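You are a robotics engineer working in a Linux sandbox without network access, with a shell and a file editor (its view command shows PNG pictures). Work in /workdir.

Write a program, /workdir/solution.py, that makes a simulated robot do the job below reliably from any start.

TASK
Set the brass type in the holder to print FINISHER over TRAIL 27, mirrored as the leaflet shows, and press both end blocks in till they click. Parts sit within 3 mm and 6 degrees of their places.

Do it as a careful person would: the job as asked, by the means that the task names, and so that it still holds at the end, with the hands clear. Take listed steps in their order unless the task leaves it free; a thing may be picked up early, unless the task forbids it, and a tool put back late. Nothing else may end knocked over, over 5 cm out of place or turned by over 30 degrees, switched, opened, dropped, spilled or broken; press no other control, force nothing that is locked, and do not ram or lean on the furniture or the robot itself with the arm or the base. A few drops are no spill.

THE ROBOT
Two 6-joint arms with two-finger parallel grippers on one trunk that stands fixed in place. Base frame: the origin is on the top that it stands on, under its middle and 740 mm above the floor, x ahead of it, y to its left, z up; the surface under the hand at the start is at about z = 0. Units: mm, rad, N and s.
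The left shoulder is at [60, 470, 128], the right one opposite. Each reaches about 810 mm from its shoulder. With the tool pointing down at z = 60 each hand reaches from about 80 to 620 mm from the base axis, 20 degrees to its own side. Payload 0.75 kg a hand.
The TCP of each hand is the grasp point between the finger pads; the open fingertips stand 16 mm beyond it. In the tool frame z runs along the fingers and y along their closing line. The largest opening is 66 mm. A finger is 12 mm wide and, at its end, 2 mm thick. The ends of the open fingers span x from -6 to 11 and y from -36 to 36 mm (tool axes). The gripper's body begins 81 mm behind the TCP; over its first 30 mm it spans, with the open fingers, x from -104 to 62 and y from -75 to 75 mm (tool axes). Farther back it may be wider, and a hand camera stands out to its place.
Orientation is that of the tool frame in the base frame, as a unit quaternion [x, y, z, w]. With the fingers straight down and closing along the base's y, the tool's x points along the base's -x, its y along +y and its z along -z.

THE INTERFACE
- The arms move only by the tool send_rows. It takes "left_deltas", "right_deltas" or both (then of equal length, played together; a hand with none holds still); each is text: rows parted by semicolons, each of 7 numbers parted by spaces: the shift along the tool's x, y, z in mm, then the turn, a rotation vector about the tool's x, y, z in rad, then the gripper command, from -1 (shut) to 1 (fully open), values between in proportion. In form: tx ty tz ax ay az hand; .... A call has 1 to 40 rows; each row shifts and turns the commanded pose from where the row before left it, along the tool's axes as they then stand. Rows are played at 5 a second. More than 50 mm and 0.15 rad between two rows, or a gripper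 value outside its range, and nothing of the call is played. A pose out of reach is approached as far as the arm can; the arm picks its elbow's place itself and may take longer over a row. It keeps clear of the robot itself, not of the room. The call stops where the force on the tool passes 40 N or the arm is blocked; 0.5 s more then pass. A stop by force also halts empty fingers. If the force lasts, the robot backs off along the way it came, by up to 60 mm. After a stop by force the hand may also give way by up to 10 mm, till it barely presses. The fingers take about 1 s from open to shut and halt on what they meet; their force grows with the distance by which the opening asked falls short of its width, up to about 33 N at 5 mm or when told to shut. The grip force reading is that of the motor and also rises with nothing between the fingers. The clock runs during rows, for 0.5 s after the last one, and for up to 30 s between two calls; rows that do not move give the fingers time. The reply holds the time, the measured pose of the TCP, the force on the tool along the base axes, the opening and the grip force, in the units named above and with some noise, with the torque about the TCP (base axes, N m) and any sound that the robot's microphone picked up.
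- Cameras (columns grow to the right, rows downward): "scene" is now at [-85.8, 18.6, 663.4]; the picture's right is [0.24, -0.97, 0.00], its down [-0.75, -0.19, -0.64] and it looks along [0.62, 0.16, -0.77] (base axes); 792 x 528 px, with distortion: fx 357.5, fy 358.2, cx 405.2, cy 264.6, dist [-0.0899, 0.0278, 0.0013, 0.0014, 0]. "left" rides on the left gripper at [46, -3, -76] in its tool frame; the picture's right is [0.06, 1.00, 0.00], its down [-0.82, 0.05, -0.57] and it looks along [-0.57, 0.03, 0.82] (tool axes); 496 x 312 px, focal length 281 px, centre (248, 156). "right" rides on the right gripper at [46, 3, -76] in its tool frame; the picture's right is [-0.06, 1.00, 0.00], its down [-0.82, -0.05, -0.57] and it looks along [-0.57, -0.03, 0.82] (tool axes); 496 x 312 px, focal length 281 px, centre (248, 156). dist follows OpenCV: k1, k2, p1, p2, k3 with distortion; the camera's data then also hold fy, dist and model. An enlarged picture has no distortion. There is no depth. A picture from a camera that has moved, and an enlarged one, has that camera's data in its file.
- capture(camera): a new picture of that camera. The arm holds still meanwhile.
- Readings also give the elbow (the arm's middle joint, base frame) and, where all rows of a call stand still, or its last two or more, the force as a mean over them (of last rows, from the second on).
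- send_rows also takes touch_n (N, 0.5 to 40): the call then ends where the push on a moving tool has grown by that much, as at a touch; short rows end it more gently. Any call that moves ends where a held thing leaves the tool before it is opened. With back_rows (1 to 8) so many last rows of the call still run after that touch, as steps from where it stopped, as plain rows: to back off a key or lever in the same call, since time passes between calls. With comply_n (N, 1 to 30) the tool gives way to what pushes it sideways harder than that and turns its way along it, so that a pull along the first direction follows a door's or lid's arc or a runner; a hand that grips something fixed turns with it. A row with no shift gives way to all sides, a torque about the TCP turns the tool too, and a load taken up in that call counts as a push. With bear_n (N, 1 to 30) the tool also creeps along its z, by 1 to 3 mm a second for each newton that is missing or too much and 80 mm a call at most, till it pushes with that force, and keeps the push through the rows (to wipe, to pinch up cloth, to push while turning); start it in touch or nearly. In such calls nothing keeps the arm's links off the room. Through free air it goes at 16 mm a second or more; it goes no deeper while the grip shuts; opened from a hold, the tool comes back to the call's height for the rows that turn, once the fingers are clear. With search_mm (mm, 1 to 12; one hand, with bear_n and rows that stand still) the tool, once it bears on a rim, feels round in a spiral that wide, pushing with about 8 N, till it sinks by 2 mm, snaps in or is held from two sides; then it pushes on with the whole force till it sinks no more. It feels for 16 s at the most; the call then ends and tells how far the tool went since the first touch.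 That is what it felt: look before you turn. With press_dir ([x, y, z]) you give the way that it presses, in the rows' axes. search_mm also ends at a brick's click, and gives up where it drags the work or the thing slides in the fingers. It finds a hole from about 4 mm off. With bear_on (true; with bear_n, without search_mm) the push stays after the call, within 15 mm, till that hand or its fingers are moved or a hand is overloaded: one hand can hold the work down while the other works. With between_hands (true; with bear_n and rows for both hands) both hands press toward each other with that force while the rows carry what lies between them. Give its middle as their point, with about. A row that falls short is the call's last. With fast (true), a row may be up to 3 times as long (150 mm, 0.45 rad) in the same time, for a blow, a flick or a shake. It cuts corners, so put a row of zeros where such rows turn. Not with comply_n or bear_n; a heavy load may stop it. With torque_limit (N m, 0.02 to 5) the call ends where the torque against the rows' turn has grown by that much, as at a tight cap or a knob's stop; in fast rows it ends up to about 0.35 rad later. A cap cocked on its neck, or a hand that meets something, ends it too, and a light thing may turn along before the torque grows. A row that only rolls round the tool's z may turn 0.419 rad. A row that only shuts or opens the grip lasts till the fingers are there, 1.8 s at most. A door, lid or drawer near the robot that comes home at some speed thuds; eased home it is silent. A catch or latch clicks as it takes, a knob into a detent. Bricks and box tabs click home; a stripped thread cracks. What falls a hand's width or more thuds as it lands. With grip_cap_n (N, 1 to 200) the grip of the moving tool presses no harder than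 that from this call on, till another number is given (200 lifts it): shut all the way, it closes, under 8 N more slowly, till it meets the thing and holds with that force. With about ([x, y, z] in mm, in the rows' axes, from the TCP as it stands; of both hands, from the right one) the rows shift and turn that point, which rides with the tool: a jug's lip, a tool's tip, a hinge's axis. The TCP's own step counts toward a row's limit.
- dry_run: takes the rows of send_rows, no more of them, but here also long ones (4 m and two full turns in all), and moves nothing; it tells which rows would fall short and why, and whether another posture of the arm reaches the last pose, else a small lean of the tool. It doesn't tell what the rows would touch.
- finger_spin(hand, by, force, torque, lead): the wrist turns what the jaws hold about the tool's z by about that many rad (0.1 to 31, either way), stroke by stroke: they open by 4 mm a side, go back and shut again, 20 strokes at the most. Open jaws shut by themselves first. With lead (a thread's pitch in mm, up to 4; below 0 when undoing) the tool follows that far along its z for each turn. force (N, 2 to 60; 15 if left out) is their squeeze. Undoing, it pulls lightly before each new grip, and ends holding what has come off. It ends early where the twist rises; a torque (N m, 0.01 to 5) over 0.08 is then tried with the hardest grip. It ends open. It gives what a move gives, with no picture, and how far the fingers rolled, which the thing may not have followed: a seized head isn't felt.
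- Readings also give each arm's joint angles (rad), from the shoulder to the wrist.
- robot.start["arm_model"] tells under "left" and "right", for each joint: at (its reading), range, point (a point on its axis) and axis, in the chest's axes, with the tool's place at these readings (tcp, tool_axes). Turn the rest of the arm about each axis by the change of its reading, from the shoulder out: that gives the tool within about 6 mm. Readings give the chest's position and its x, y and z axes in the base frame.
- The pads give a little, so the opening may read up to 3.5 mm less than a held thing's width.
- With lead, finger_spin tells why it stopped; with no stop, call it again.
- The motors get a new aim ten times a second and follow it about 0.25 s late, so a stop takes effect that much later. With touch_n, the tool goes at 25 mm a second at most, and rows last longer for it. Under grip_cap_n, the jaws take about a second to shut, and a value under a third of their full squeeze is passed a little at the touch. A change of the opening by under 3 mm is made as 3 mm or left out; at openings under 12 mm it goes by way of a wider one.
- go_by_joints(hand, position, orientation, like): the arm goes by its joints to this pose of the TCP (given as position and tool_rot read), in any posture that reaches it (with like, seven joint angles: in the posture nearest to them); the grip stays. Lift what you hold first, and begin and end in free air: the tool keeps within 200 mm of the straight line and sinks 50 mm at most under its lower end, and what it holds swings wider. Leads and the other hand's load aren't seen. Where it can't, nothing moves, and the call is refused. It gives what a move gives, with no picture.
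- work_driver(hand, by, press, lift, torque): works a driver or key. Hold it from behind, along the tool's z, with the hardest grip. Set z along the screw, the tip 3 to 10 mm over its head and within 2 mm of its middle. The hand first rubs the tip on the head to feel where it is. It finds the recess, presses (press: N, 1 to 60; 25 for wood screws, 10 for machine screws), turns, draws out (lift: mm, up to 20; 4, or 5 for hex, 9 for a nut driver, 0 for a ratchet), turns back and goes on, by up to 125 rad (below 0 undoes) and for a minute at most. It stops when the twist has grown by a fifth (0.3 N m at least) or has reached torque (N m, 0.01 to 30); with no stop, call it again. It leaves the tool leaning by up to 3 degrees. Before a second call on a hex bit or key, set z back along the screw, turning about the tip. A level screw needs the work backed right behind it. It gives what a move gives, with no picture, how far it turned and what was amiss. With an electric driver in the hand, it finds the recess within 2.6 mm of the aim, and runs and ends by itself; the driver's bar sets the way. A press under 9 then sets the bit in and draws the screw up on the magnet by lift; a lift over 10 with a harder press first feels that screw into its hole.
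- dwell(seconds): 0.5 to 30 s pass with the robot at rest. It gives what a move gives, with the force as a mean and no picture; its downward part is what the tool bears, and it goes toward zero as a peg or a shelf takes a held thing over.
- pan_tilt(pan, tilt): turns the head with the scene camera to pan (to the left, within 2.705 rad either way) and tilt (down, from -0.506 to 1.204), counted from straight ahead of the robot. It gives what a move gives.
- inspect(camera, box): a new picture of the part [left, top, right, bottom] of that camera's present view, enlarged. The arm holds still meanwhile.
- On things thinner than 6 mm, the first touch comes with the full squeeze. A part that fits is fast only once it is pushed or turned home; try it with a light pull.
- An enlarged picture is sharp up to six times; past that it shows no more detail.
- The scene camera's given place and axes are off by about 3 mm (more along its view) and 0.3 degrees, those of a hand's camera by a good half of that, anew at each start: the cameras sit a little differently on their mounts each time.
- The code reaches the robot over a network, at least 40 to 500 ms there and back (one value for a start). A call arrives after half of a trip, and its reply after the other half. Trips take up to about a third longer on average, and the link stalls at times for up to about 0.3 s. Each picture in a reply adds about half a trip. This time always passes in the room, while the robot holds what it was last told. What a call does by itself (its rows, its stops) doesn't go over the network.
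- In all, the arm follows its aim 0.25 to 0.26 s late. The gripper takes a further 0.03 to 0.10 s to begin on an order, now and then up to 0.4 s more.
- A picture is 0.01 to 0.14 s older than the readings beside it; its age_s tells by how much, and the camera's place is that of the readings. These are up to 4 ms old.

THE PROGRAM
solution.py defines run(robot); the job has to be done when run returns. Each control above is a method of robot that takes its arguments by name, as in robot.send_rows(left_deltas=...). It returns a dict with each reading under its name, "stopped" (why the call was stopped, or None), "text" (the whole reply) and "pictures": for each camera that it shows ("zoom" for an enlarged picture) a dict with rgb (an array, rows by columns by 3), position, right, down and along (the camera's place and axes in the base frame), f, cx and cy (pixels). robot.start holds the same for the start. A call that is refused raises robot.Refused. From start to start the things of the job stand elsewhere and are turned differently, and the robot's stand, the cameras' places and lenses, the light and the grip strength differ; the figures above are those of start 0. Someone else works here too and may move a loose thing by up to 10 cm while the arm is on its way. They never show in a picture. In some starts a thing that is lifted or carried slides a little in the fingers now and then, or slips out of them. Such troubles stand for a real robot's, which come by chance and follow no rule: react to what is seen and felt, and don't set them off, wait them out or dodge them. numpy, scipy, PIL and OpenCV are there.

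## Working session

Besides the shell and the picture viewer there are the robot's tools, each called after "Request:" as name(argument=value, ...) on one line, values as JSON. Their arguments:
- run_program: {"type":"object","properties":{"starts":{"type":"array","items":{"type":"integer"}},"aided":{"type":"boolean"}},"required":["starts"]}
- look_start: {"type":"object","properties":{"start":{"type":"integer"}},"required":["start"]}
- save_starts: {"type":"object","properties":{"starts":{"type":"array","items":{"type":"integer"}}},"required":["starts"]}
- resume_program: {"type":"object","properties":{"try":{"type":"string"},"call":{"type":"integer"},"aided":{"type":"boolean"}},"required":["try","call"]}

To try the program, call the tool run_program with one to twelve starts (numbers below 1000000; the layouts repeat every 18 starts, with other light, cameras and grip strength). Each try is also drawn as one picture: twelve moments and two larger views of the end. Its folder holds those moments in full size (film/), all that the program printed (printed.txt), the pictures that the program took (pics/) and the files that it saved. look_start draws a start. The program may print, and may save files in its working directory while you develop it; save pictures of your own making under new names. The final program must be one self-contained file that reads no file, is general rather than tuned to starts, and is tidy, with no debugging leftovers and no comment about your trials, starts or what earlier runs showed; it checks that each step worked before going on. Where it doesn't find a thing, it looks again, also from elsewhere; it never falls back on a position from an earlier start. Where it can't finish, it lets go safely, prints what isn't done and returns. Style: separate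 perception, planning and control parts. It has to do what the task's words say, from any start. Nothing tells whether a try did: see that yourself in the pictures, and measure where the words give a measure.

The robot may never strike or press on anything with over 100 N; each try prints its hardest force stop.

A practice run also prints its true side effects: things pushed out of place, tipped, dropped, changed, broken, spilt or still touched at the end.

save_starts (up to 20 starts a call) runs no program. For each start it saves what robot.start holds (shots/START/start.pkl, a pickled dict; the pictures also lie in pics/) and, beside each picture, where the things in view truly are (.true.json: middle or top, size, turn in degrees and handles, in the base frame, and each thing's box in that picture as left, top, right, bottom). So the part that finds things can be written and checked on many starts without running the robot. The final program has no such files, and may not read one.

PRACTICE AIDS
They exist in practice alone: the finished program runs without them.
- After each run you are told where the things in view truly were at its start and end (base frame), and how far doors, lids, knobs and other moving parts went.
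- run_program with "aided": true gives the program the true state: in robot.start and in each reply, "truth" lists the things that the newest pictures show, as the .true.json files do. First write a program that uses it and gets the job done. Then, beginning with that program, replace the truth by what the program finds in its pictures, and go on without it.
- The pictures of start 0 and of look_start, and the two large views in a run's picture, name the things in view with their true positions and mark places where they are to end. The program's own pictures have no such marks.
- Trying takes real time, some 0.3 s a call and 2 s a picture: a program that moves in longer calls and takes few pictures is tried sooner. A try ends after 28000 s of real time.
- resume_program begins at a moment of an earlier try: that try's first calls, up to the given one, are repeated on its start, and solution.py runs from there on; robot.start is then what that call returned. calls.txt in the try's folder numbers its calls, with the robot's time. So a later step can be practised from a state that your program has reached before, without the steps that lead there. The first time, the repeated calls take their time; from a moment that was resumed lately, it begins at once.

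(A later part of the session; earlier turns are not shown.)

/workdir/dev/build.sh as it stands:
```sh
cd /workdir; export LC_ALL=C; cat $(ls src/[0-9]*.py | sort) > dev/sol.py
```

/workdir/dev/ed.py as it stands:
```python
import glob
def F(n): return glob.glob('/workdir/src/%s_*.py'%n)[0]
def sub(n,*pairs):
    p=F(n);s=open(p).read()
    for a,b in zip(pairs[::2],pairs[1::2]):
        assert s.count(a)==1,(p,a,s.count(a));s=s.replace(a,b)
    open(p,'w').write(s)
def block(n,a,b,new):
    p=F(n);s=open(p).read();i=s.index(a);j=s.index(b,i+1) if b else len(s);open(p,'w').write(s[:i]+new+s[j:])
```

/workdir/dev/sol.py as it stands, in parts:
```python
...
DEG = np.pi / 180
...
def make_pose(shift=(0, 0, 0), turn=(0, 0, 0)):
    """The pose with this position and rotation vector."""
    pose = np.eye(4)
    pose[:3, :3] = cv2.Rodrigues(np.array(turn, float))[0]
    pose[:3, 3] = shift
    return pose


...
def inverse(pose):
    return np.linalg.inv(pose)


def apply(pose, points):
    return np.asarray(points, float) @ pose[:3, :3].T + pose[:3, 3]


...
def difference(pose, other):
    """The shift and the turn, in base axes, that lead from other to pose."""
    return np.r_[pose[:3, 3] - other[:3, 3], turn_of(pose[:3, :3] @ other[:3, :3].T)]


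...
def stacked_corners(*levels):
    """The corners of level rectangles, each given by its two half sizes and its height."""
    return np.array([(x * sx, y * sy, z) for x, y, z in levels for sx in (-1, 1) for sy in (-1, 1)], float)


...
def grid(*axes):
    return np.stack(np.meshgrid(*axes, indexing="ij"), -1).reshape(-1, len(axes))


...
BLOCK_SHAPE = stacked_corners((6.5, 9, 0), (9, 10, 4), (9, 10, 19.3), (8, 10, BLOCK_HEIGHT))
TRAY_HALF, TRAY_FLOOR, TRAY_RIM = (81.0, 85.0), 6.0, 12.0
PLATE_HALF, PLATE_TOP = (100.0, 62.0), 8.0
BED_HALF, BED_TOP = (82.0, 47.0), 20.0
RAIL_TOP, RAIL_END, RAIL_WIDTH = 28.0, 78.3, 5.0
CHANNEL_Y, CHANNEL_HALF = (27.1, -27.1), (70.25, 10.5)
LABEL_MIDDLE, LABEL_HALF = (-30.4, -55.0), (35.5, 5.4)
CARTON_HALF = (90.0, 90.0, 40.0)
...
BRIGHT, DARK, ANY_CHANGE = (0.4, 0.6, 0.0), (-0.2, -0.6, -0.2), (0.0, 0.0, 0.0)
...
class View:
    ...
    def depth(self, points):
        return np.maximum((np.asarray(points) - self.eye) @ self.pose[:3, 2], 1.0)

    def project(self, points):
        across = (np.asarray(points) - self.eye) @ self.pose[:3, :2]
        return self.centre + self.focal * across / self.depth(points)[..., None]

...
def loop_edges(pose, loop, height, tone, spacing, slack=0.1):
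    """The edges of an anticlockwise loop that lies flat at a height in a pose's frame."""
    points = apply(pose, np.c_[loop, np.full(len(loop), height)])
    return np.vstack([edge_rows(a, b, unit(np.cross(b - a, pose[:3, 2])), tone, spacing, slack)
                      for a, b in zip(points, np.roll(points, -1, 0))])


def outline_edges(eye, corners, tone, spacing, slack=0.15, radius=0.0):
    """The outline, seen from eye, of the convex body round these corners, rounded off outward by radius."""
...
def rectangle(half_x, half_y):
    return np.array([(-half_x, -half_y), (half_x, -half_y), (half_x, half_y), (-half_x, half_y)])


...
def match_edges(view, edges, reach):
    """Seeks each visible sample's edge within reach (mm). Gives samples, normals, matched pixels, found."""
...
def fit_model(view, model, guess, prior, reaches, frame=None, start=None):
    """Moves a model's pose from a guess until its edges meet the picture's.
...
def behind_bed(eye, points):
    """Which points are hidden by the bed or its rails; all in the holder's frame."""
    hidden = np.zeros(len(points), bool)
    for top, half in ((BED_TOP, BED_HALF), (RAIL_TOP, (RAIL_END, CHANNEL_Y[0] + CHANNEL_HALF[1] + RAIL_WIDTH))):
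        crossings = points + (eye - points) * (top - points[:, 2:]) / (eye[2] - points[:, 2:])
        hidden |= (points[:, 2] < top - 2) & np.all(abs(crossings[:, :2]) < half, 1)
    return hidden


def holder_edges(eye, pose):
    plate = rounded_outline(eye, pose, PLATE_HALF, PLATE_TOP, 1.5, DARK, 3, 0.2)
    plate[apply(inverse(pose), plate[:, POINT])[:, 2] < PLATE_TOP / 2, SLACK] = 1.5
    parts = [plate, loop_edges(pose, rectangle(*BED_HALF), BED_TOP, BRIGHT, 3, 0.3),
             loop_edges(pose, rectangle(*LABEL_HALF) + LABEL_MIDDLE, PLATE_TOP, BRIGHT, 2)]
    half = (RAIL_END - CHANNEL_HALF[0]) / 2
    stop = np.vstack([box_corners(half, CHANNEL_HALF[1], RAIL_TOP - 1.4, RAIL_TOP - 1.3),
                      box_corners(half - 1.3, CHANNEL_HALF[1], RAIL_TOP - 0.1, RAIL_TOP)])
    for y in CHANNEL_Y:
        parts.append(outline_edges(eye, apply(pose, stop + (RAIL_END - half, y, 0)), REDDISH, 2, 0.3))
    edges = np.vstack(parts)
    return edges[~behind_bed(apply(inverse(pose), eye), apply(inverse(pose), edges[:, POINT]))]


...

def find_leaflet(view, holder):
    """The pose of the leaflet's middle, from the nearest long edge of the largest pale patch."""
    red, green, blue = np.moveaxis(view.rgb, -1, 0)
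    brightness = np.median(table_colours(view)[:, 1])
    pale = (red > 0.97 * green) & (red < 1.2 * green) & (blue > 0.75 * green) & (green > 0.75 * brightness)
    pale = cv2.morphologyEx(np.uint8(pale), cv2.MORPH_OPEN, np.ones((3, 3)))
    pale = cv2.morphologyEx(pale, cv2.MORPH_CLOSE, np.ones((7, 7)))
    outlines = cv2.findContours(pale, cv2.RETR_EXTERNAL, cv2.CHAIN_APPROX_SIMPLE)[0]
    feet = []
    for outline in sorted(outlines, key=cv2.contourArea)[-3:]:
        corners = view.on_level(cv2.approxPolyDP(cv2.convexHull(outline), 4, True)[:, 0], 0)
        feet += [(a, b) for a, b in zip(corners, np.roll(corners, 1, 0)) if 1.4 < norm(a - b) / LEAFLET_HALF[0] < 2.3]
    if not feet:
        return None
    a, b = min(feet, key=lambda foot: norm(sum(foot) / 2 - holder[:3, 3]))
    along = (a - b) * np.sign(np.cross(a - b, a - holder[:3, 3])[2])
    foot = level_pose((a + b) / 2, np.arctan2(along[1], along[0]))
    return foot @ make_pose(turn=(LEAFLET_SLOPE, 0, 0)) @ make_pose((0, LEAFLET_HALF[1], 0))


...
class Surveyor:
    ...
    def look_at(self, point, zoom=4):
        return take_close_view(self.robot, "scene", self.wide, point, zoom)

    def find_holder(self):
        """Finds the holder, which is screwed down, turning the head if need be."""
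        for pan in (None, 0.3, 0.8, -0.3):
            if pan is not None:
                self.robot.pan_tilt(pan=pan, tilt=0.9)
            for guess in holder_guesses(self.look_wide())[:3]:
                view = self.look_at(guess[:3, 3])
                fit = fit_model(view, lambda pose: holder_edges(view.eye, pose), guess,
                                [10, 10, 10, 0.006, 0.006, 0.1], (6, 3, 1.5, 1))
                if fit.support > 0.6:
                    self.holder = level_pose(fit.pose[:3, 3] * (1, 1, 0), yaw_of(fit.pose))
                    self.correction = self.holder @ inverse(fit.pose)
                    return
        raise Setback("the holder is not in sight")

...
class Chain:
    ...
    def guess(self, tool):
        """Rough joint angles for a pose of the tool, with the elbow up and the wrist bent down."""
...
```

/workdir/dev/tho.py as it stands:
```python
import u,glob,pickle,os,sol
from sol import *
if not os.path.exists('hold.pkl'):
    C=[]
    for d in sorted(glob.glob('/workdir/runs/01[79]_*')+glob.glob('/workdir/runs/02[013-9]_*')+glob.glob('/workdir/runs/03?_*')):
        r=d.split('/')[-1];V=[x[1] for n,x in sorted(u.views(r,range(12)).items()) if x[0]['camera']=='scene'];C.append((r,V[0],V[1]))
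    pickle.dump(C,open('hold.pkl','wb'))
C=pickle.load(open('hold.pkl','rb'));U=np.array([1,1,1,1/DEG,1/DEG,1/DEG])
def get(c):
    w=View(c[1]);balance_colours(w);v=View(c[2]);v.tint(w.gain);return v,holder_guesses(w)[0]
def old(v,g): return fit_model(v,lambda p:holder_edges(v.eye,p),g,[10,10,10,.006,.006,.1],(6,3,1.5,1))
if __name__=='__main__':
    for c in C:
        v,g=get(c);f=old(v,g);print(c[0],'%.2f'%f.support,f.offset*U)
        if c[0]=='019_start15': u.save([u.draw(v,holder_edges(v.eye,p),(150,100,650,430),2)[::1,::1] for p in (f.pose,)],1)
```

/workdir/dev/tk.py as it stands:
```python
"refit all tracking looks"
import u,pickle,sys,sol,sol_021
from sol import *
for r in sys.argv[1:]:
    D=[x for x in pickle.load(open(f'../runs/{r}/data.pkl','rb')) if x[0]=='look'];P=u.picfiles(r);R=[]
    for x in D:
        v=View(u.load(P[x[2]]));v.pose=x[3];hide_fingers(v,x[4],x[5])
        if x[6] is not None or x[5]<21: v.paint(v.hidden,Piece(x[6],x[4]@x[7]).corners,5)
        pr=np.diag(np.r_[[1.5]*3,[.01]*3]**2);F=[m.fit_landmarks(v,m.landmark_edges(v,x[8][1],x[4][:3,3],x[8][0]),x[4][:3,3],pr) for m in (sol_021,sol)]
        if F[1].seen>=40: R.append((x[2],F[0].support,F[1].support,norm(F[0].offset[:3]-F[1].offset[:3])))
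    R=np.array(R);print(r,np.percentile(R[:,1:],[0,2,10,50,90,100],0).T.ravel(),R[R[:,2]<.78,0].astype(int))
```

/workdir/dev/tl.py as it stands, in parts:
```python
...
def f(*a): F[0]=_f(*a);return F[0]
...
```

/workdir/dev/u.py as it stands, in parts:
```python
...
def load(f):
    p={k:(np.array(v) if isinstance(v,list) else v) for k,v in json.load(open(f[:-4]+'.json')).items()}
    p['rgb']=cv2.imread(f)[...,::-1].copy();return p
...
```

View /tmp/a.png

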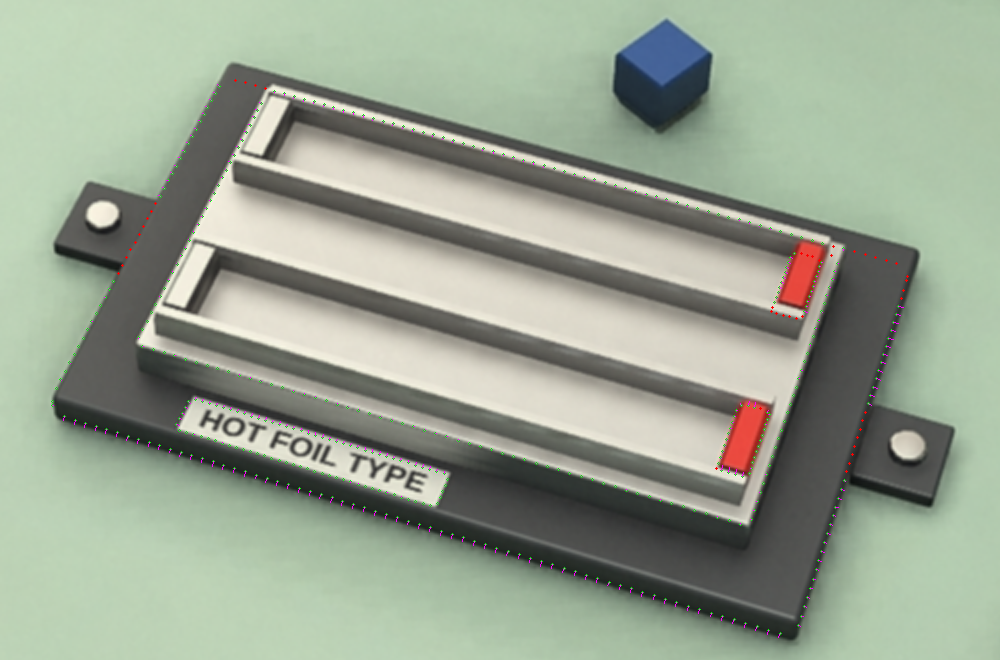

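```bash
cd /workdir/dev && python3 - <<'E'
from ed import *
sub('3','''    parts = [plate, loop_edges(pose, rectangle(*BED_HALF), BED_TOP, BRIGHT, 3, 0.3),
''','''    bed = stacked_corners((*BED_HALF, BED_TOP), (*RAILS_HALF, RAIL_TOP))
    parts = [plate, outline_edges(eye, apply(pose, bed), BRIGHT, 3, 0.3),
''','(RAIL_TOP, (RAIL_END, CHANNEL_Y[0] + CHANNEL_HALF[1] + RAIL_WIDTH))','(RAIL_TOP, RAILS_HALF)')
sub('1','LABEL_MIDDLE,','RAILS_HALF = (RAIL_END, CHANNEL_Y[0] + CHANNEL_HALF[1] + RAIL_WIDTH)\nLABEL_MIDDLE,','(81.0, 85.0)','(79.6, 84.4)')
sub('4','''                view = self.look_at(guess[:3, 3])
                fit = fit_model(view, lambda pose: holder_edges(view.eye, pose), guess,
                                [10, 10, 10, 0.006, 0.006, 0.1], (6, 3, 1.5, 1))
''','''                fit = fit_holder(self.look_at(guess[:3, 3]), guess)
''','def find_leaflet','''def fit_holder(view, guess):
    """Fits the holder in a close view: first level, from several starts, then tilted as the camera's error has it."""
    def model(pose):
        return holder_edges(view.eye, pose)

    level = max((fit_model(view, model, guess @ make_pose(shift), [10, 10, 10, 0, 0, 0.1], (4, 3, 1.5, 1))
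                 for shift in grid((-4, 0, 4), (-4, 0, 4), [0])), key=lambda fit: fit.support)
    return fit_model(view, model, level.pose, [10, 10, 10, 0.005, 0.005, 0.1], (1.5, 1))


def find_leaflet''')
E
sh build.sh; python3 - <<'E'
from tho import *
np.set_printoptions(precision=1)
R=[];O=[]
for c in C:
    v,g=get(c);f=fit_holder(v,g);O.append(f.offset[3:5]/DEG)
    e,n,p,ok=match_edges(v,holder_edges(v.eye,f.pose),2.5);m=((p-v.project(e[:,:3]))*n).sum(1)*v.depth(e[:,:3])/v.focal;q=apply(inverse(f.pose),e[:,:3]);x,y,z=q.T
    G=[y>60,y<-61,x>98,x<-98,(z>19)&(y>41),(z>19)&(y<-41),(z>19)&(x>78)&(e[:,9]<1),(z>19)&(x<-77),(abs(z-8)<.01)&(y>-50),(abs(z-8)<.01)&(y<-60)]
    R.append([np.median(m[k&ok]) if (k&ok).sum()>3 else np.nan for k in G]);print(c[0][:3],c[0][9:].rjust(2),'%.2f'%f.support,(difference(f.pose,g)*U)[[0,1,2,5]],O[-1],np.array(R[-1]))
np.set_printoptions(precision=2);print(np.nanmedian(R,0),np.mean(O,0),np.std(O,0))
E
```

```text
017  0 0.80 [-1.6 -0.7  4.8 -0. ] [ 0.4 -0. ] [ 0.1  1.3  0.1  0.1 -1.   0.  -0.2 -0.1  0.3  0.2]
017 10 0.79 [-0.8  0.1  2.6 -0. ] [0.1 0. ] [ 0.   1.3  0.1  0.1 -1.2  0.  -0.5 -0.4  0.2  0.1]
017  5 0.83 [-2.  -0.4  5.  -0.1] [0.3 0.1] [ 0.   1.3  0.1  0.1 -1.2 -0.  -0.4 -0.4  0.2  0.2]
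017  9 0.87 [ 2.4  0.6 -1.3  0.1] [0.3 0.1] [ 0.1  1.4  0.2  0.1 -1.1  0.2 -0.3 -0.2  0.2  0. ]
019 11 0.76 [-2.8 -0.9  6.9 -0.1] [0.5 0. ] [ 0.1  1.5  0.1  0.1 -1.1  0.  -0.3 -0.2  0.1  0.2]
019 12 0.75 [-4.3 -1.1  8.4  0. ] [0.3 0.1] [ 0.1  1.5  0.1  0.1 -1.1  0.2 -0.2 -0.1  0.2  0. ]
019 13 0.94 [ 3.2  1.4 -3.1  0.3] [0.1 0.2] [ 0.1  1.3  0.2  0.1 -0.8  0.2 -0.1 -0.1  0.4 -0. ]
019 14 0.76 [ 2.1  0.7 -1.4  0.1] [0.2 0.1] [ 0.   1.6  0.   0.1 -1.1 -0.1 -0.3 -0.2  0.1  0.2]
019 15 0.75 [-4.1 -0.9  8.  -0.2] [0.4 0. ] [ 0.1  1.5  0.1  0.1 -1.1 -0.  -0.2 -0.1  0.1  0.1]
019 16 0.78 [-3.2  0.3  7.7 -0.1] [ 0.6 -0.3] [ 0.   1.3  0.1  0.  -1.1 -0.2 -0.6 -0.5  0.1  0.2]
019 17 0.76 [-1.  -0.2  3.3  0. ] [ 0.2 -0. ] [ 0.1  1.4  0.3  0.1 -1.  -0.  -0.2 -0.3  0.2  0.2]
019  9 0.87 [ 2.4  0.6 -1.3  0.1] [0.3 0.1] [ 0.1  1.4  0.2  0.1 -1.1  0.2 -0.3 -0.2  0.2  0. ]
020  1 0.74 [-0.5  0.3  2.7 -0.2] [ 0.5 -0.3] [ 0.   1.4  0.1  0.1 -1.2  0.  -0.6 -0.4  0.1  0.1]
020 15 0.75 [-4.1 -0.9  8.  -0.2] [0.4 0. ] [ 0.1  1.5  0.1  0.1 -1.1 -0.  -0.3 -0.1  0.1  0.1]
020 16 0.77 [-3.2  0.3  7.7 -0.1] [ 0.6 -0.3] [ 0.1  1.3  0.1  0.  -1.1 -0.2 -0.6 -0.5  0.1  0.2]
020  2 0.76 [-0.5 -0.2  2.5 -0. ] [ 0.1 -0. ] [ 0.   1.4  0.1  0.1 -1.   0.1 -0.3 -0.1  0.2  0.1]
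021 16 0.78 [-3.2  0.3  7.7 -0.1] [ 0.6 -0.3] [ 0.   1.3  0.1  0.  -1.1 -0.2 -0.6 -0.5  0.1  0.2]
021  3 0.76 [ 1.6  0.4 -0.4 -0.1] [ 0.4 -0. ] [ 0.1  1.5  0.1  0.1 -1.  -0.  -0.3 -0.1  0.2  0.2]
021  4 0.74 [1.  0.3 0.6 0. ] [0.4 0.1] [ 0.1  1.5  0.1  0.1 -1.1  0.  -0.3 -0.1  0.1  0.1]
021  6 0.79 [-2.3 -0.9  5.3 -0. ] [0.2 0.2] [ 0.   1.5  0.1  0.1 -1.1  0.1 -0.3 -0.2  0.2  0.1]
021  7 0.75 [-1.8 -0.2  4.2 -0.2] [ 0.2 -0.1] [ 0.   1.4  0.1  0.  -1.3 -0.1 -0.5 -0.3  0.1  0.1]
021  8 0.82 [ 1.7  0.8 -1.5  0.1] [0.1 0. ] [ 0.   1.3  0.1  0.1 -1.  -0.  -0.3 -0.1  0.3  0.2]
023 22 0.76 [ 0.8  0.4  0.7 -0.1] [ 0.4 -0. ] [ 0.   1.5  0.2  0.1 -1.1 -0.  -0.3 -0.1  0.1  0.2]
023 23 0.75 [-0.9  0.2  2.7 -0. ] [ 0.3 -0.1] [ 0.   1.4  0.1  0.  -1.2 -0.  -0.5 -0.1  0.2  0.2]
023 24 0.76 [ 2.8  0.8 -2.5  0. ] [0.3 0.1] [ 0.   1.4  0.2  0.1 -1.   0.1 -0.3 -0.3  0.2  0.1]
023 32 0.77 [ 1.4  0.4 -0.5  0. ] [0.  0.1] [ 0.   1.6  0.1  0.1 -1.1 -0.  -0.3 -0.2  0.1  0.1]
023 33 0.75 [-3.5 -0.9  6.8 -0.2] [ 0.5 -0.1] [ 0.1  1.5  0.2  0.1 -1.1  0.  -0.3 -0.3  0.1  0.1]
023 34 0.79 [ 0.6  0.2 -0.1 -0. ] [ 0.3 -0. ] [ 0.1  1.3  0.1  0.1 -1.  -0.1 -0.5 -0.4  0.1  0.3]
[ 0.05  1.39  0.13  0.08 -1.08 -0.01 -0.3  -0.17  0.15  0.14] [ 0.33 -0.01] [0.17 0.14]
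```

```bash
cd /workdir/dev && python3 - <<'E'
from ed import *
sub('1','RAILS_HALF = (RAIL_END, CHANNEL_Y[0] + CHANNEL_HALF[1] + RAIL_WIDTH)\n','','RAIL_TOP, RAIL_END, RAIL_WIDTH = 28.0, 78.3, 5.0','RAIL_TOP, RAIL_END, RAIL_WIDTH, RAILS_HALF = 28.0, 78.3, 5.0, (78.0, 41.3)')
E
sh build.sh; cat > /tmp/t.py <<'E'
import sys;sys.path.insert(0,'/workdir/dev')
from tho import *
import json
R=[];O=[];S=[];E=[]
for c in C:
    v,g=get(c);f=fit_holder(v,g);O.append(f.offset[3:5]/DEG);S.append(f.support)
    e,n,p,ok=match_edges(v,holder_edges(v.eye,f.pose),2.5);m=((p-v.project(e[:,:3]))*n).sum(1)*v.depth(e[:,:3])/v.focal;q=apply(inverse(f.pose),e[:,:3]);x,y,z=q.T;red=e[:,10]<-.9
    G=[y>60,y<-61,x>98,x<-98,(z>19)&(y>41),(z>19)&(y<-41),(z>19)&(x>77)&~red,(z>19)&(x<-77),(abs(z-8)<.01)&(y>-50),(abs(z-8)<.01)&(y<-60),red&((e[:,6:9]@f.pose[:3,1])>.5),red&((e[:,6:9]@f.pose[:3,1])<-.5)]
    R.append([np.median(m[k&ok]) if (k&ok).sum()>3 else np.nan for k in G])
np.set_printoptions(precision=2);print(np.nanmedian(R,0),np.mean(O,0),np.std(O,0),min(S),np.median(S))
E
python3 /tmp/t.py; export OMP_NUM_THREADS=1; (python3 tl.py 0; python3 tk.py 021_start7 020_start2) &  (python3 tl.py 1; python3 tk.py 023_start32 021_start4); wait
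```

```text
[ 0.05  1.39  0.12  0.07 -0.08 -0.01 -0.3  -0.17  0.15  0.14 -0.04 -0.79] [ 0.32 -0.02] [0.17 0.13] 0.845437616387337 0.8671016400465722
Counter({'good': 238, 'rej': 2}) 0.11s [0.88 0.93 0.95 0.99] 0.29/39 0.34/33
Counter({'good': 239, 'rej': 1}) 0.13s [0.9  0.97 0.98 1.  ] 0.28/38
023_start32 [0.33 0.71 0.8  0.91 0.99 1.   0.37 0.8  0.87 0.94 1.   1.   0.   0.   0.02 0.17 0.8  1.8 ] [ 40 413 707]
021_start4 [0.13 0.64 0.86 0.96 1.   1.   0.16 0.76 0.9  0.96 1.   1.   0.   0.   0.03 0.17 0.71 3.43] [ 13  15 223 254 267 284 305 416]
021_start7 [0.54 0.62 0.77 0.93 1.   1.   0.6  0.69 0.85 0.94 1.   1.   0.   0.   0.05 0.3  1.25 2.84] [ 196  236  287  440  517  527  575  655  665 1106 1115 1287 1386 1450 1460]
020_start2 [0.26 0.52 0.81 0.93 0.99 1.   0.23 0.73 0.88 0.94 1.   1.   0.   0.   0.03 0.16 0.65 8.84] [ 14  16 152 154 162]
```

```bash
cd /workdir/dev && ls ../shots | tr '\n' ' '; ls ../shots/100/pics; python3 -c "
import json;d=json.load(open('../shots/100/pics/000_scene.true.json'));print(str(d)[:500])"; head -c 1500 ../runs/023_start34/printed.txt | tail -c 300
```

```text
0 1 10 100 101 102 103 104 105 106 107 108 109 11 110 111 112 113 114 115 116 117 118 119 12 120 121 122 123 124 125 126 127 128 129 13 130 131 132 133 134 135 136 137 138 139 14 15 16 17 2 3 4 5 6 7 8 9 000_left.json
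000_left.png
000_left.true.json
000_right.json
000_right.png
000_right.true.json
000_scene.json
000_scene.png
000_scene.true.json
{'time_s': 0.0, 'things': [{'name': 'letter f type', 'centre': [229.0, -81.0, 18.0], 'size': [15.0, 20.0, 23.0], 'yaw': -119.0, 'tilt': 0, 'foot_top_z': [6.0, 29.0], 'box': [437, 337, 451, 355]}, {'name': 'letter i type', 'centre': [358.0, 306.0, 18.0], 'size': [15.0, 20.0, 23.0], 'yaw': -115.0, 'tilt': 0, 'foot_top_z': [6.0, 29.0], 'box': [217, 282, 233, 299]}, {'name': 'letter n type', 'centre': [294.0, 287.0, 18.0], 'size': [15.0, 20.0, 23.0], 'yaw': -115.0, 'tilt': 0, 'foot_top_z': [6.0, 29.
Both lines are set and both end blocks h
```

```bash
cd /workdir; ls; wc -l src/*.py; cat src/1_base.py src/2_vision.py
```

```text
dev
pics
runs
shots
solution.py
src
start0
   230 src/1_base.py
   242 src/2_vision.py
   154 src/3_models.py
   253 src/4_survey.py
   205 src/5_hand.py
   186 src/5b_fallen.py
   276 src/6_plan.py
   163 src/7_control.py
   417 src/8_job.py
  2126 total
"""Sets brass type in a hot-foil holder and locks both lines with their end blocks.

The head camera maps the table. Each hand camera then fixes its hand against that map and
against the piece that it handles, because the arms' own readings are millimetres off.
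One arm sets every piece; the other brings over what the first cannot reach.

Parts: geometry, the things of the job, perception, planning, control, the job.
Units are mm and rad; a pose is a 4 x 4 matrix in the base frame.
"""
import collections
import functools
import itertools
from dataclasses import dataclass, field, replace

import cv2
import numpy as np
from scipy.spatial import ConvexHull
from scipy.spatial.transform import Rotation

# ======================================================================================
# Geometry
# ======================================================================================

DEG = np.pi / 180
UP = np.array([0.0, 0.0, 1.0])


def make_pose(shift=(0, 0, 0), turn=(0, 0, 0)):
    """The pose with this position and rotation vector."""
    pose = np.eye(4)
    pose[:3, :3] = cv2.Rodrigues(np.array(turn, float))[0]
    pose[:3, 3] = shift
    return pose


def level_pose(position, yaw):
    return make_pose(position, (0, 0, yaw))


def inverse(pose):
    return np.linalg.inv(pose)


def apply(pose, points):
    return np.asarray(points, float) @ pose[:3, :3].T + pose[:3, 3]


def raised(pose, height):
    return make_pose((0, 0, height)) @ pose


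def at_height(pose, height):
    return raised(pose, height - pose[2, 3])


def yaw_of(pose):
    return np.arctan2(pose[1, 0], pose[0, 0])


def turn_of(matrix):
    return Rotation.from_matrix(matrix[:3, :3]).as_rotvec()


def difference(pose, other):
    """The shift and the turn, in base axes, that lead from other to pose."""
    return np.r_[pose[:3, 3] - other[:3, 3], turn_of(pose[:3, :3] @ other[:3, :3].T)]


def angle_between(pose, other):
    return norm(difference(pose, other)[3:])


def norm(vectors):
    return np.linalg.norm(vectors, axis=-1)


def unit(vectors):
    return vectors / (norm(vectors)[..., None] + 1e-12)


def stacked_corners(*levels):
    """The corners of level rectangles, each given by its two half sizes and its height."""
    return np.array([(x * sx, y * sy, z) for x, y, z in levels for sx in (-1, 1) for sy in (-1, 1)], float)


def box_corners(half_x, half_y, low, high):
    return stacked_corners((half_x, half_y, low), (half_x, half_y, high))


def grid(*axes):
    return np.stack(np.meshgrid(*axes, indexing="ij"), -1).reshape(-1, len(axes))


# ======================================================================================
# The things of the job
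# ======================================================================================
# Each thing's frame lies under its middle. The holder's x points to the red stops and its
# y to the first line; a piece that is set has the holder's axes.

BLANK, BLOCK = " ", "#"
LINES = ("FINISHER", "TRAIL 27")
SYMMETRIC = ("H", "I", "N", BLANK, BLOCK, None)
HALF_TURN = level_pose((0, 0, 0), np.pi)
QUARTER_TURNS = np.rint([make_pose(turn=turn) for turn in Rotation.create_group("O").as_rotvec()])

TYPE_WIDTH, TYPE_DEPTH, TYPE_SHOULDER, TYPE_HEIGHT = 15.0, 20.0, 21.0, 23.0
BLOCK_HALF, BLOCK_HEIGHT = (9.0, 10.0), 20.0
TYPE_SHAPE = stacked_corners((6.5, 9, 0), (7.5, 10, 1.2), (7.5, 10, TYPE_SHOULDER))
BLOCK_SHAPE = stacked_corners((6.5, 9, 0), (9, 10, 4), (9, 10, 19.3), (8, 10, BLOCK_HEIGHT))
TRAY_HALF, TRAY_FLOOR, TRAY_RIM = (79.6, 84.4), 6.0, 12.0
PLATE_HALF, PLATE_TOP = (100.0, 62.0), 8.0
BED_HALF, BED_TOP = (82.0, 47.0), 20.0
RAIL_TOP, RAIL_END, RAIL_WIDTH, RAILS_HALF = 28.0, 78.3, 5.0, (78.0, 41.3)
CHANNEL_Y, CHANNEL_HALF = (27.1, -27.1), (70.25, 10.5)
LABEL_MIDDLE, LABEL_HALF = (-30.4, -55.0), (35.5, 5.4)
CARTON_HALF = (90.0, 90.0, 40.0)
LEAFLET_HALF, LEAFLET_SLOPE = (215.0, 135.0), 62 * DEG

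# The mirrored faces seen from above, in tenths of a mm; the metal lies left of each loop.
GLYPH_OUTLINES = {
    "A": "-16,84 -61,-84 -35,-84 -24,-41 24,-41 35,-84 61,-84 16,84 / 0,56 17,-14 -17,-14",
    "E": "61,84 -57,84 -57,56 30,56 30,15 -50,15 -50,-13 30,-13 30,-56 -61,-56 -61,-84 61,-84",
    "F": "-61,84 -61,56 26,56 26,5 -58,5 -58,-23 26,-23 26,-84 61,-84 61,84",
    "H": "-61,84 -61,-84 -31,-84 -31,-12 31,-12 31,-84 61,-84 61,84 31,84 31,17 -31,17 -31,84",
    "I": "-18,84 -18,-84 18,-84 18,84",
    "L": "61,84 26,84 26,-56 -61,-56 -61,-84 61,-84",
    "N": "-61,84 -61,-84 -27,-84 34,41 34,-84 61,-84 61,84 27,84 -34,-41 -34,84",
    "P": "-36,78 -51,65 -59,46 -62,25 -56,2 -41,-16 -19,-25 29,-25 29,-84 61,-84 61,84 -12,84"
         " / 30,56 29,3 -12,3 -27,14 -30,34 -23,50 -9,56",
    "R": "-35,78 -52,59 -56,29 -49,1 -28,-15 -62,-84 -30,-84 0,-20 31,-20 31,-84 60,-84 60,84 -13,84"
         " / 31,56 31,7 -11,7 -24,15 -28,35 -21,51 -10,56",
    "S": "8,84 -17,83 -35,77 -48,66 -58,43 -29,39 -19,56 1,60 19,57 26,46 26,36 19,24 -38,7 -52,-5"
         " -58,-18 -61,-37 -56,-60 -37,-77 -15,-83 12,-83 38,-76 52,-64 61,-45 59,-38 34,-33 24,-53"
         " 0,-58 -19,-55 -30,-46 -32,-31 -22,-18 34,-2 48,11 55,27 54,52 45,69 30,79",
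    "T": "-61,84 -61,56 -15,56 -15,-84 15,-84 15,56 61,56 61,84",
    "2": "-33,77 -47,65 -54,52 -54,22 -38,-4 4,-38 20,-56 -58,-56 -58,-84 58,-84 57,-60 50,-45 27,-20"
         " -12,13 -23,33 -19,50 -5,57 14,54 25,34 56,36 50,59 36,74 15,83 -7,85",
    "5": "-49,84 -49,58 19,58 22,20 -1,28 -23,27 -46,15 -58,-9 -60,-33 -54,-53 -43,-69 -22,-81 10,-85"
         " 36,-78 53,-61 60,-40 30,-37 14,-58 -6,-57 -17,-51 -24,-40 -25,-19 -18,-5 -5,1 9,0 24,-10"
         " 55,-9 49,84",
    "7": "-57,84 -57,58 -17,-12 -6,-47 -1,-84 34,-84 30,-51 23,-25 9,5 -25,56 57,56 57,84",
}
GLYPHS = {name: [np.array([pair.split(",") for pair in loop.split()], float) / 10 for loop in text.split("/")]
          for name, text in GLYPH_OUTLINES.items()}


def label(name):
    return {BLANK: "the blank", BLOCK: "an end block", None: "a piece"}.get(name, f"the {name}")


class Setback(Exception):
    """A step did not work; the job goes on from a fresh look at the table."""


@dataclass(eq=False)
class Piece:
    """A piece of type or an end block. Type whose face has not been read has no name."""
    name: str
    pose: np.ndarray

    @property
    def size(self):
        if self.name == BLOCK:
            return np.array([2 * BLOCK_HALF[0], 2 * BLOCK_HALF[1], BLOCK_HEIGHT])
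        return np.array([TYPE_WIDTH, TYPE_DEPTH, TYPE_SHOULDER])

    @property
    def corners(self):
        return apply(self.pose, box_corners(*self.size[:2] / 2, 0, self.size[2]))

    @property
    def middle(self):
        return apply(self.pose, UP * self.size / 2)

    @property
    def upright(self):
        return self.pose[2, 2] > 0.9

    def facing_like(self, pose):
        """The piece, or its half turn if that looks the same and is nearer to this pose's way round."""
        if self.name in SYMMETRIC and (self.pose * pose)[:3, :2].sum() < 0:
            return Piece(self.name, self.pose @ HALF_TURN)
        return self

    def is_in(self, slot):
        miss = difference(inverse(slot) @ self.facing_like(slot).pose, np.eye(4))
        return norm(miss[:3]) < (2.8 if self.name in GLYPHS else 4.5) and norm(miss[3:]) < 6 * DEG


@dataclass
class Stray:
    """A patch of brass (no name) or of an end block's blue that no known piece explains, with its close views."""
    name: str
    point: np.ndarray
    views: list


@dataclass
class Table:
    """What is known of the table: its fittings, its bare spots, the loose pieces and those in each line."""
    holder: np.ndarray
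    leaflet: np.ndarray = None
    bare: np.ndarray = None
    trays: list = field(default_factory=list)
    cartons: list = field(default_factory=list)
    strays: list = field(default_factory=list)
    loose: list = field(default_factory=list)
    lines: tuple = field(default_factory=lambda: ([], []))

    @property
    def pieces(self):
        return self.loose + self.lines[0] + self.lines[1]

    def slot(self, line, index):
        """Where the piece with this index belongs in a line; the end block sits at the channel's other end."""
        is_block = index == len(LINES[line])
        x = BLOCK_HALF[0] - CHANNEL_HALF[0] if is_block else CHANNEL_HALF[0] - (index + 0.5) * TYPE_WIDTH
        return self.holder @ make_pose((x, CHANNEL_Y[line], BED_TOP))

    def ground(self, point):
        """The height of what a piece at this place stands on."""
        place = abs(apply(inverse(self.holder), point)[:2])
        if np.all(place < BED_HALF):
            return BED_TOP
        if np.all(place < PLATE_HALF):
            return PLATE_TOP
        in_tray = any(np.all(abs(apply(inverse(tray), point)[:2]) < TRAY_HALF) for tray in self.trays)
        return TRAY_FLOOR if in_tray else 0.0


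# ======================================================================================
# Perception: pictures and the fitting of edge models
# ======================================================================================
# An edge model is an array with one row for each sample: its point, the edge's direction,
# the outward direction, a tone (RGB weights whose sum falls outward) and its slack in mm.

POINT, ALONG, OUTWARD, TONE, SLACK = slice(0, 3), slice(3, 6), slice(6, 9), slice(9, 12), 12
BRIGHT, DARK, ANY_CHANGE = (0.4, 0.6, 0.0), (-0.2, -0.6, -0.2), (0.0, 0.0, 0.0)
REDDISH, BLUISH, BRASSY, UNRED = (1.0, -1.0, 0.0), (-0.7, -0.4, 1.0), (0.6, 0.35, -1.15), (-1.0, 0.0, 0.5)


class View:
    """An undistorted picture with its camera's pose and a mask of what cannot be seen."""

    def __init__(self, picture):
        self.rgb = cv2.GaussianBlur(np.asarray(picture["rgb"], np.float32), (0, 0), 0.7)
        self.focal = float(picture["f"])
        self.centre = np.array([picture["cx"], picture["cy"]]) - 0.5
        axes = np.stack([picture["right"], picture["down"], picture["along"]], 1)
        self.pose = self.given_pose = make_pose(picture["position"], turn_of(axes))
        self.gain = np.ones(3)
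        self.size = np.array(self.rgb.shape[1::-1])
        self.hidden = np.zeros(self.rgb.shape[:2], np.uint8)

    @property
    def eye(self):
        return self.pose[:3, 3]

    def depth(self, points):
        return np.maximum((np.asarray(points) - self.eye) @ self.pose[:3, 2], 1.0)

    def project(self, points):
        across = (np.asarray(points) - self.eye) @ self.pose[:3, :2]
        return self.centre + self.focal * across / self.depth(points)[..., None]

    def on_level(self, pixels, height):
        """Where the rays through these pixels meet a level plane."""
        rays = (np.asarray(pixels) - self.centre) / self.focal @ self.pose[:3, :2].T + self.pose[:3, 2]
        return self.eye + rays * (height - self.eye[2]) / np.minimum(rays[..., 2:], -1e-3)

    def colours(self, pixels):
        """The colours at a two-dimensional array of pixels."""
        return cv2.remap(self.rgb, np.float32(pixels), None, cv2.INTER_LINEAR, borderMode=cv2.BORDER_REPLICATE)

    def tint(self, gain):
        """Scales the colour channels; what was overexposed stays white."""
        self.gain = gain
        self.rgb = np.float32(np.where(self.rgb > 252, self.rgb, np.minimum(self.rgb * gain, 255)))

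    def shows(self, pixels):
        inside = np.all((pixels > 2) & (pixels < self.size - 3), -1)
        index = np.clip(np.rint(pixels), 0, self.size - 1).astype(int)
        return inside & (self.hidden[index[..., 1], index[..., 0]] == 0)

    def paint(self, mask, points, margin=0):
        """Marks the outline of these points in a mask, widened by a margin in pixels."""
        if self.depth(points).max() <= 1:
            return
        pixels = np.int32(np.clip(np.rint(self.project(points)), -20000, 20000))
        polygon = cv2.convexHull(pixels)
        cv2.fillPoly(mask, [polygon], 1)
        if margin:
            cv2.polylines(mask, [polygon], True, 1, 2 * int(np.ceil(margin)) + 1)

    def plane_pixels(self, pose, half_x, half_y, per_mm):
        """The pixels that show a patch of a pose's xy plane, as rows along y and columns along x."""
        x, y = (np.arange(-round(half * per_mm), round(half * per_mm) + 1) / per_mm for half in (half_x, half_y))
        x, y = np.meshgrid(x, y)
        return self.project(apply(pose, np.stack([x, y, 0 * x], -1)))


def take_view(robot, camera):
    height, width = np.shape(robot.start["pictures"][camera]["rgb"])[:2]
    return View(robot.inspect(camera=camera, box=[0, 0, width, height])["pictures"]["zoom"])


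def take_close_view(robot, camera, wide, point, zoom):
    """An enlarged view of a point, with the corrections of the whole view that was taken from the same place."""
    half = wide.size / zoom / 2
    middle = np.clip(wide.project(point), half, wide.size - half)
    box = [int(edge) for edge in np.r_[middle - half, middle + half]]
    view = View(robot.inspect(camera=camera, box=box)["pictures"]["zoom"])
    view.pose = wide.pose @ inverse(wide.given_pose) @ view.given_pose
    view.tint(wide.gain)
    return view


def edge_rows(start, end, outward, tone, spacing, slack):
    count = max(1, round(norm(end - start) / spacing))
    points = start + np.outer((np.arange(count) + 0.75) / (count + 0.5), end - start)
    return np.hstack([points, np.tile(np.r_[unit(end - start), outward, tone, slack], (count, 1))])


def loop_edges(pose, loop, height, tone, spacing, slack=0.1):
    """The edges of an anticlockwise loop that lies flat at a height in a pose's frame."""
    points = apply(pose, np.c_[loop, np.full(len(loop), height)])
    return np.vstack([edge_rows(a, b, unit(np.cross(b - a, pose[:3, 2])), tone, spacing, slack)
                      for a, b in zip(points, np.roll(points, -1, 0))])


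def outline_edges(eye, corners, tone, spacing, slack=0.15, radius=0.0):
    """The outline, seen from eye, of the convex body round these corners, rounded off outward by radius."""
    middle = corners.mean(0)
    rays = corners - eye
    first, second = np.triu_indices(len(corners), 1)
    normals = unit(np.cross(rays[first], rays[second]))
    normals *= -np.sign(normals @ (middle - eye))[:, None]
    outermost = ((normals @ rays.T).max(1) < 1e-6) & (norm(normals) > 0.5)
    return np.vstack([edge_rows(corners[i] + radius * n, corners[j] + radius * n, n, tone, spacing, slack)
                      for i, j, n in zip(first[outermost], second[outermost], normals[outermost])])


def moved(edges, pose):
    result = edges.copy()
    result[:, POINT] = apply(pose, edges[:, POINT])
    for part in (ALONG, OUTWARD):
        result[:, part] = edges[:, part] @ pose[:3, :3].T
    return result


def rectangle(half_x, half_y):
    return np.array([(-half_x, -half_y), (half_x, -half_y), (half_x, half_y), (-half_x, half_y)])


def edge_pixels(view, edges):
    """The pixel of each sample and the outward normal there."""
    pixels = view.project(edges[:, POINT])
    along = view.project(edges[:, POINT] + 0.1 * edges[:, ALONG]) - pixels
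    outward = view.project(edges[:, POINT] + 0.1 * edges[:, OUTWARD]) - pixels
    normals = unit(along[:, ::-1] * (1, -1))
    return pixels, normals * np.sign((normals * outward).sum(1))[:, None]


def tone_fall(edges, inner, outer):
    tones = edges[:, None, TONE]
    return np.where(tones.any(-1), ((inner - outer) * tones).sum(-1), norm(inner - outer))


def edge_contrast(view, edges, pixels, normals, gap):
    """How much the tone falls, as a share of the brightness, across pixels (samples by trials)."""
    inner, outer = (view.colours(pixels + side * gap * normals[:, None]) for side in (-1, 1))
    return tone_fall(edges, inner, outer) / (np.maximum(inner, outer).max(-1) + 15) * view.shows(pixels)


def match_edges(view, edges, reach):
    """Seeks each visible sample's edge within reach (mm). Gives samples, normals, matched pixels, found."""
    pixels, normals = edge_pixels(view, edges)
    seen = view.shows(pixels)
    edges, pixels, normals = edges[seen], pixels[seen], normals[seen]
    if not len(edges):
        return edges, normals, pixels, np.zeros(0, bool)
    limit = np.clip(reach * view.focal / view.depth(edges[:, POINT]), 2.0, 60.0)
    steps = np.arange(-np.ceil(limit.max()) - 2, np.ceil(limit.max()) + 3)
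    line = pixels[:, None] + steps[:, None] * normals[:, None]
    colours = view.colours(line)
    fall = tone_fall(edges, colours[:, :-2], colours[:, 2:])
    before, here, after = fall[:, :-2], fall[:, 1:-1], fall[:, 2:]
    share = steps[2:-2] / limit[:, None]
    peak = ((here >= before) & (here > after) & (abs(share) <= 1) & view.shows(line[:, 2:-2])
            & (here > 2.0 + 0.03 * colours[:, 2:-2].max(-1)))
    best = np.arange(len(edges)), np.argmax(peak * here * (1 - 0.5 * share ** 2), 1)
    bend = np.minimum(before[best] - 2 * here[best] + after[best], -1e-6)
    offset = steps[2:-2][best[1]] + np.clip(0.5 * (before[best] - after[best]) / bend, -1, 1)
    return edges, normals, pixels + offset[:, None] * normals, peak[best]


@dataclass
class Fit:
    """A fitted pose, its offset from the guess with covariance, and how many samples show and agree."""
    pose: np.ndarray
    offset: np.ndarray
    covariance: np.ndarray
    seen: int
    support: float

    @property
    def score(self):
        return self.seen * (self.support - 0.4)


def fit_model(view, model, guess, prior, reaches, frame=None, start=None):
    """Moves a model's pose from a guess until its edges meet the picture's.

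    model(pose) gives the edges. The prior (six deviations or a covariance) bounds the shift
    and the turn in the axes of frame, which is the guess itself unless given. The search
    begins at the guess, or at start.
    """
    frame = guess if frame is None else frame
    prior = np.diag(np.maximum(prior, 1e-5) ** 2) if np.ndim(prior) == 1 else prior
    stiffness = information = np.linalg.inv(prior)
    offset, agree = np.zeros(6), np.zeros(0, bool)
    if start is not None:
        offset = difference(inverse(frame) @ start @ inverse(guess) @ frame, np.eye(4))

    def motion():
        return frame @ make_pose(offset[:3], offset[3:]) @ inverse(frame)

    for reach in reaches:
        edges, normals, targets, found = match_edges(view, model(motion() @ guess), reach)
        if found.sum() < 6:
            agree = np.zeros(len(edges), bool)
            break
        anchors = apply(inverse(motion()), edges[:, POINT])
        for tolerance in (0.6 * reach, 0.35 * reach, 0.2 * reach, 0.2 * reach):
            points = apply(motion(), anchors)
            pixels, scale = view.project(points), view.focal / view.depth(points)
            miss = ((targets - pixels) * normals).sum(1) / scale
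            noise = np.hypot(0.3 / scale, edges[:, SLACK])
            slant = ((pixels - view.centre) * normals).sum(1) / view.focal
            pull = np.c_[normals, -slant] @ view.pose[:3, :3].T @ frame[:3, :3]
            jacobian = np.hstack([pull, np.cross(apply(inverse(frame), points) - offset[:3], pull)])
            weight = found / (2.5 * noise) ** 2 / (1 + miss ** 2 / (tolerance ** 2 + 4 * noise ** 2)) ** 2
            information = stiffness + jacobian.T @ (weight[:, None] * jacobian)
            offset = offset + np.linalg.solve(information, jacobian.T @ (weight * miss) - stiffness @ offset)
            agree = found & (abs(miss) < 0.2 + 2 * noise)
    return Fit(motion() @ guess, offset, np.linalg.inv(information), len(agree), agree.sum() / max(len(agree), 1))


def search_model(view, model, poses, reach, step):
    """Slides a model over the picture, up to reach (mm), in each pose.

    Gives (score, pose, shift in pixels) for each pose, the best first.
    """
    results = []
    for pose in poses:
        edges = model(pose)
        pixels, normals = edge_pixels(view, edges)
        scale = view.focal / np.median(view.depth(edges[:, POINT]))
        line = np.arange(-round(reach / step), round(reach / step) + 1) * step * scale
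        shifts = grid(line, line)
        contrast = edge_contrast(view, edges, pixels[:, None] + shifts, normals, max(0.8 * step * scale, 1.5))
        scores = np.clip(contrast / 0.2, -0.5, 1).mean(0)
        results.append((scores.max(), pose, shifts[scores.argmax()]))
    return sorted(results, key=lambda result: -result[0])


def slid(view, pose, shift, height):
    """The pose moved on its level so that its point at this height shifts so many pixels."""
    point = pose[:3, 3] + height * UP
    return make_pose(view.on_level(view.project(point) + shift, point[2]) - point) @ pose
```

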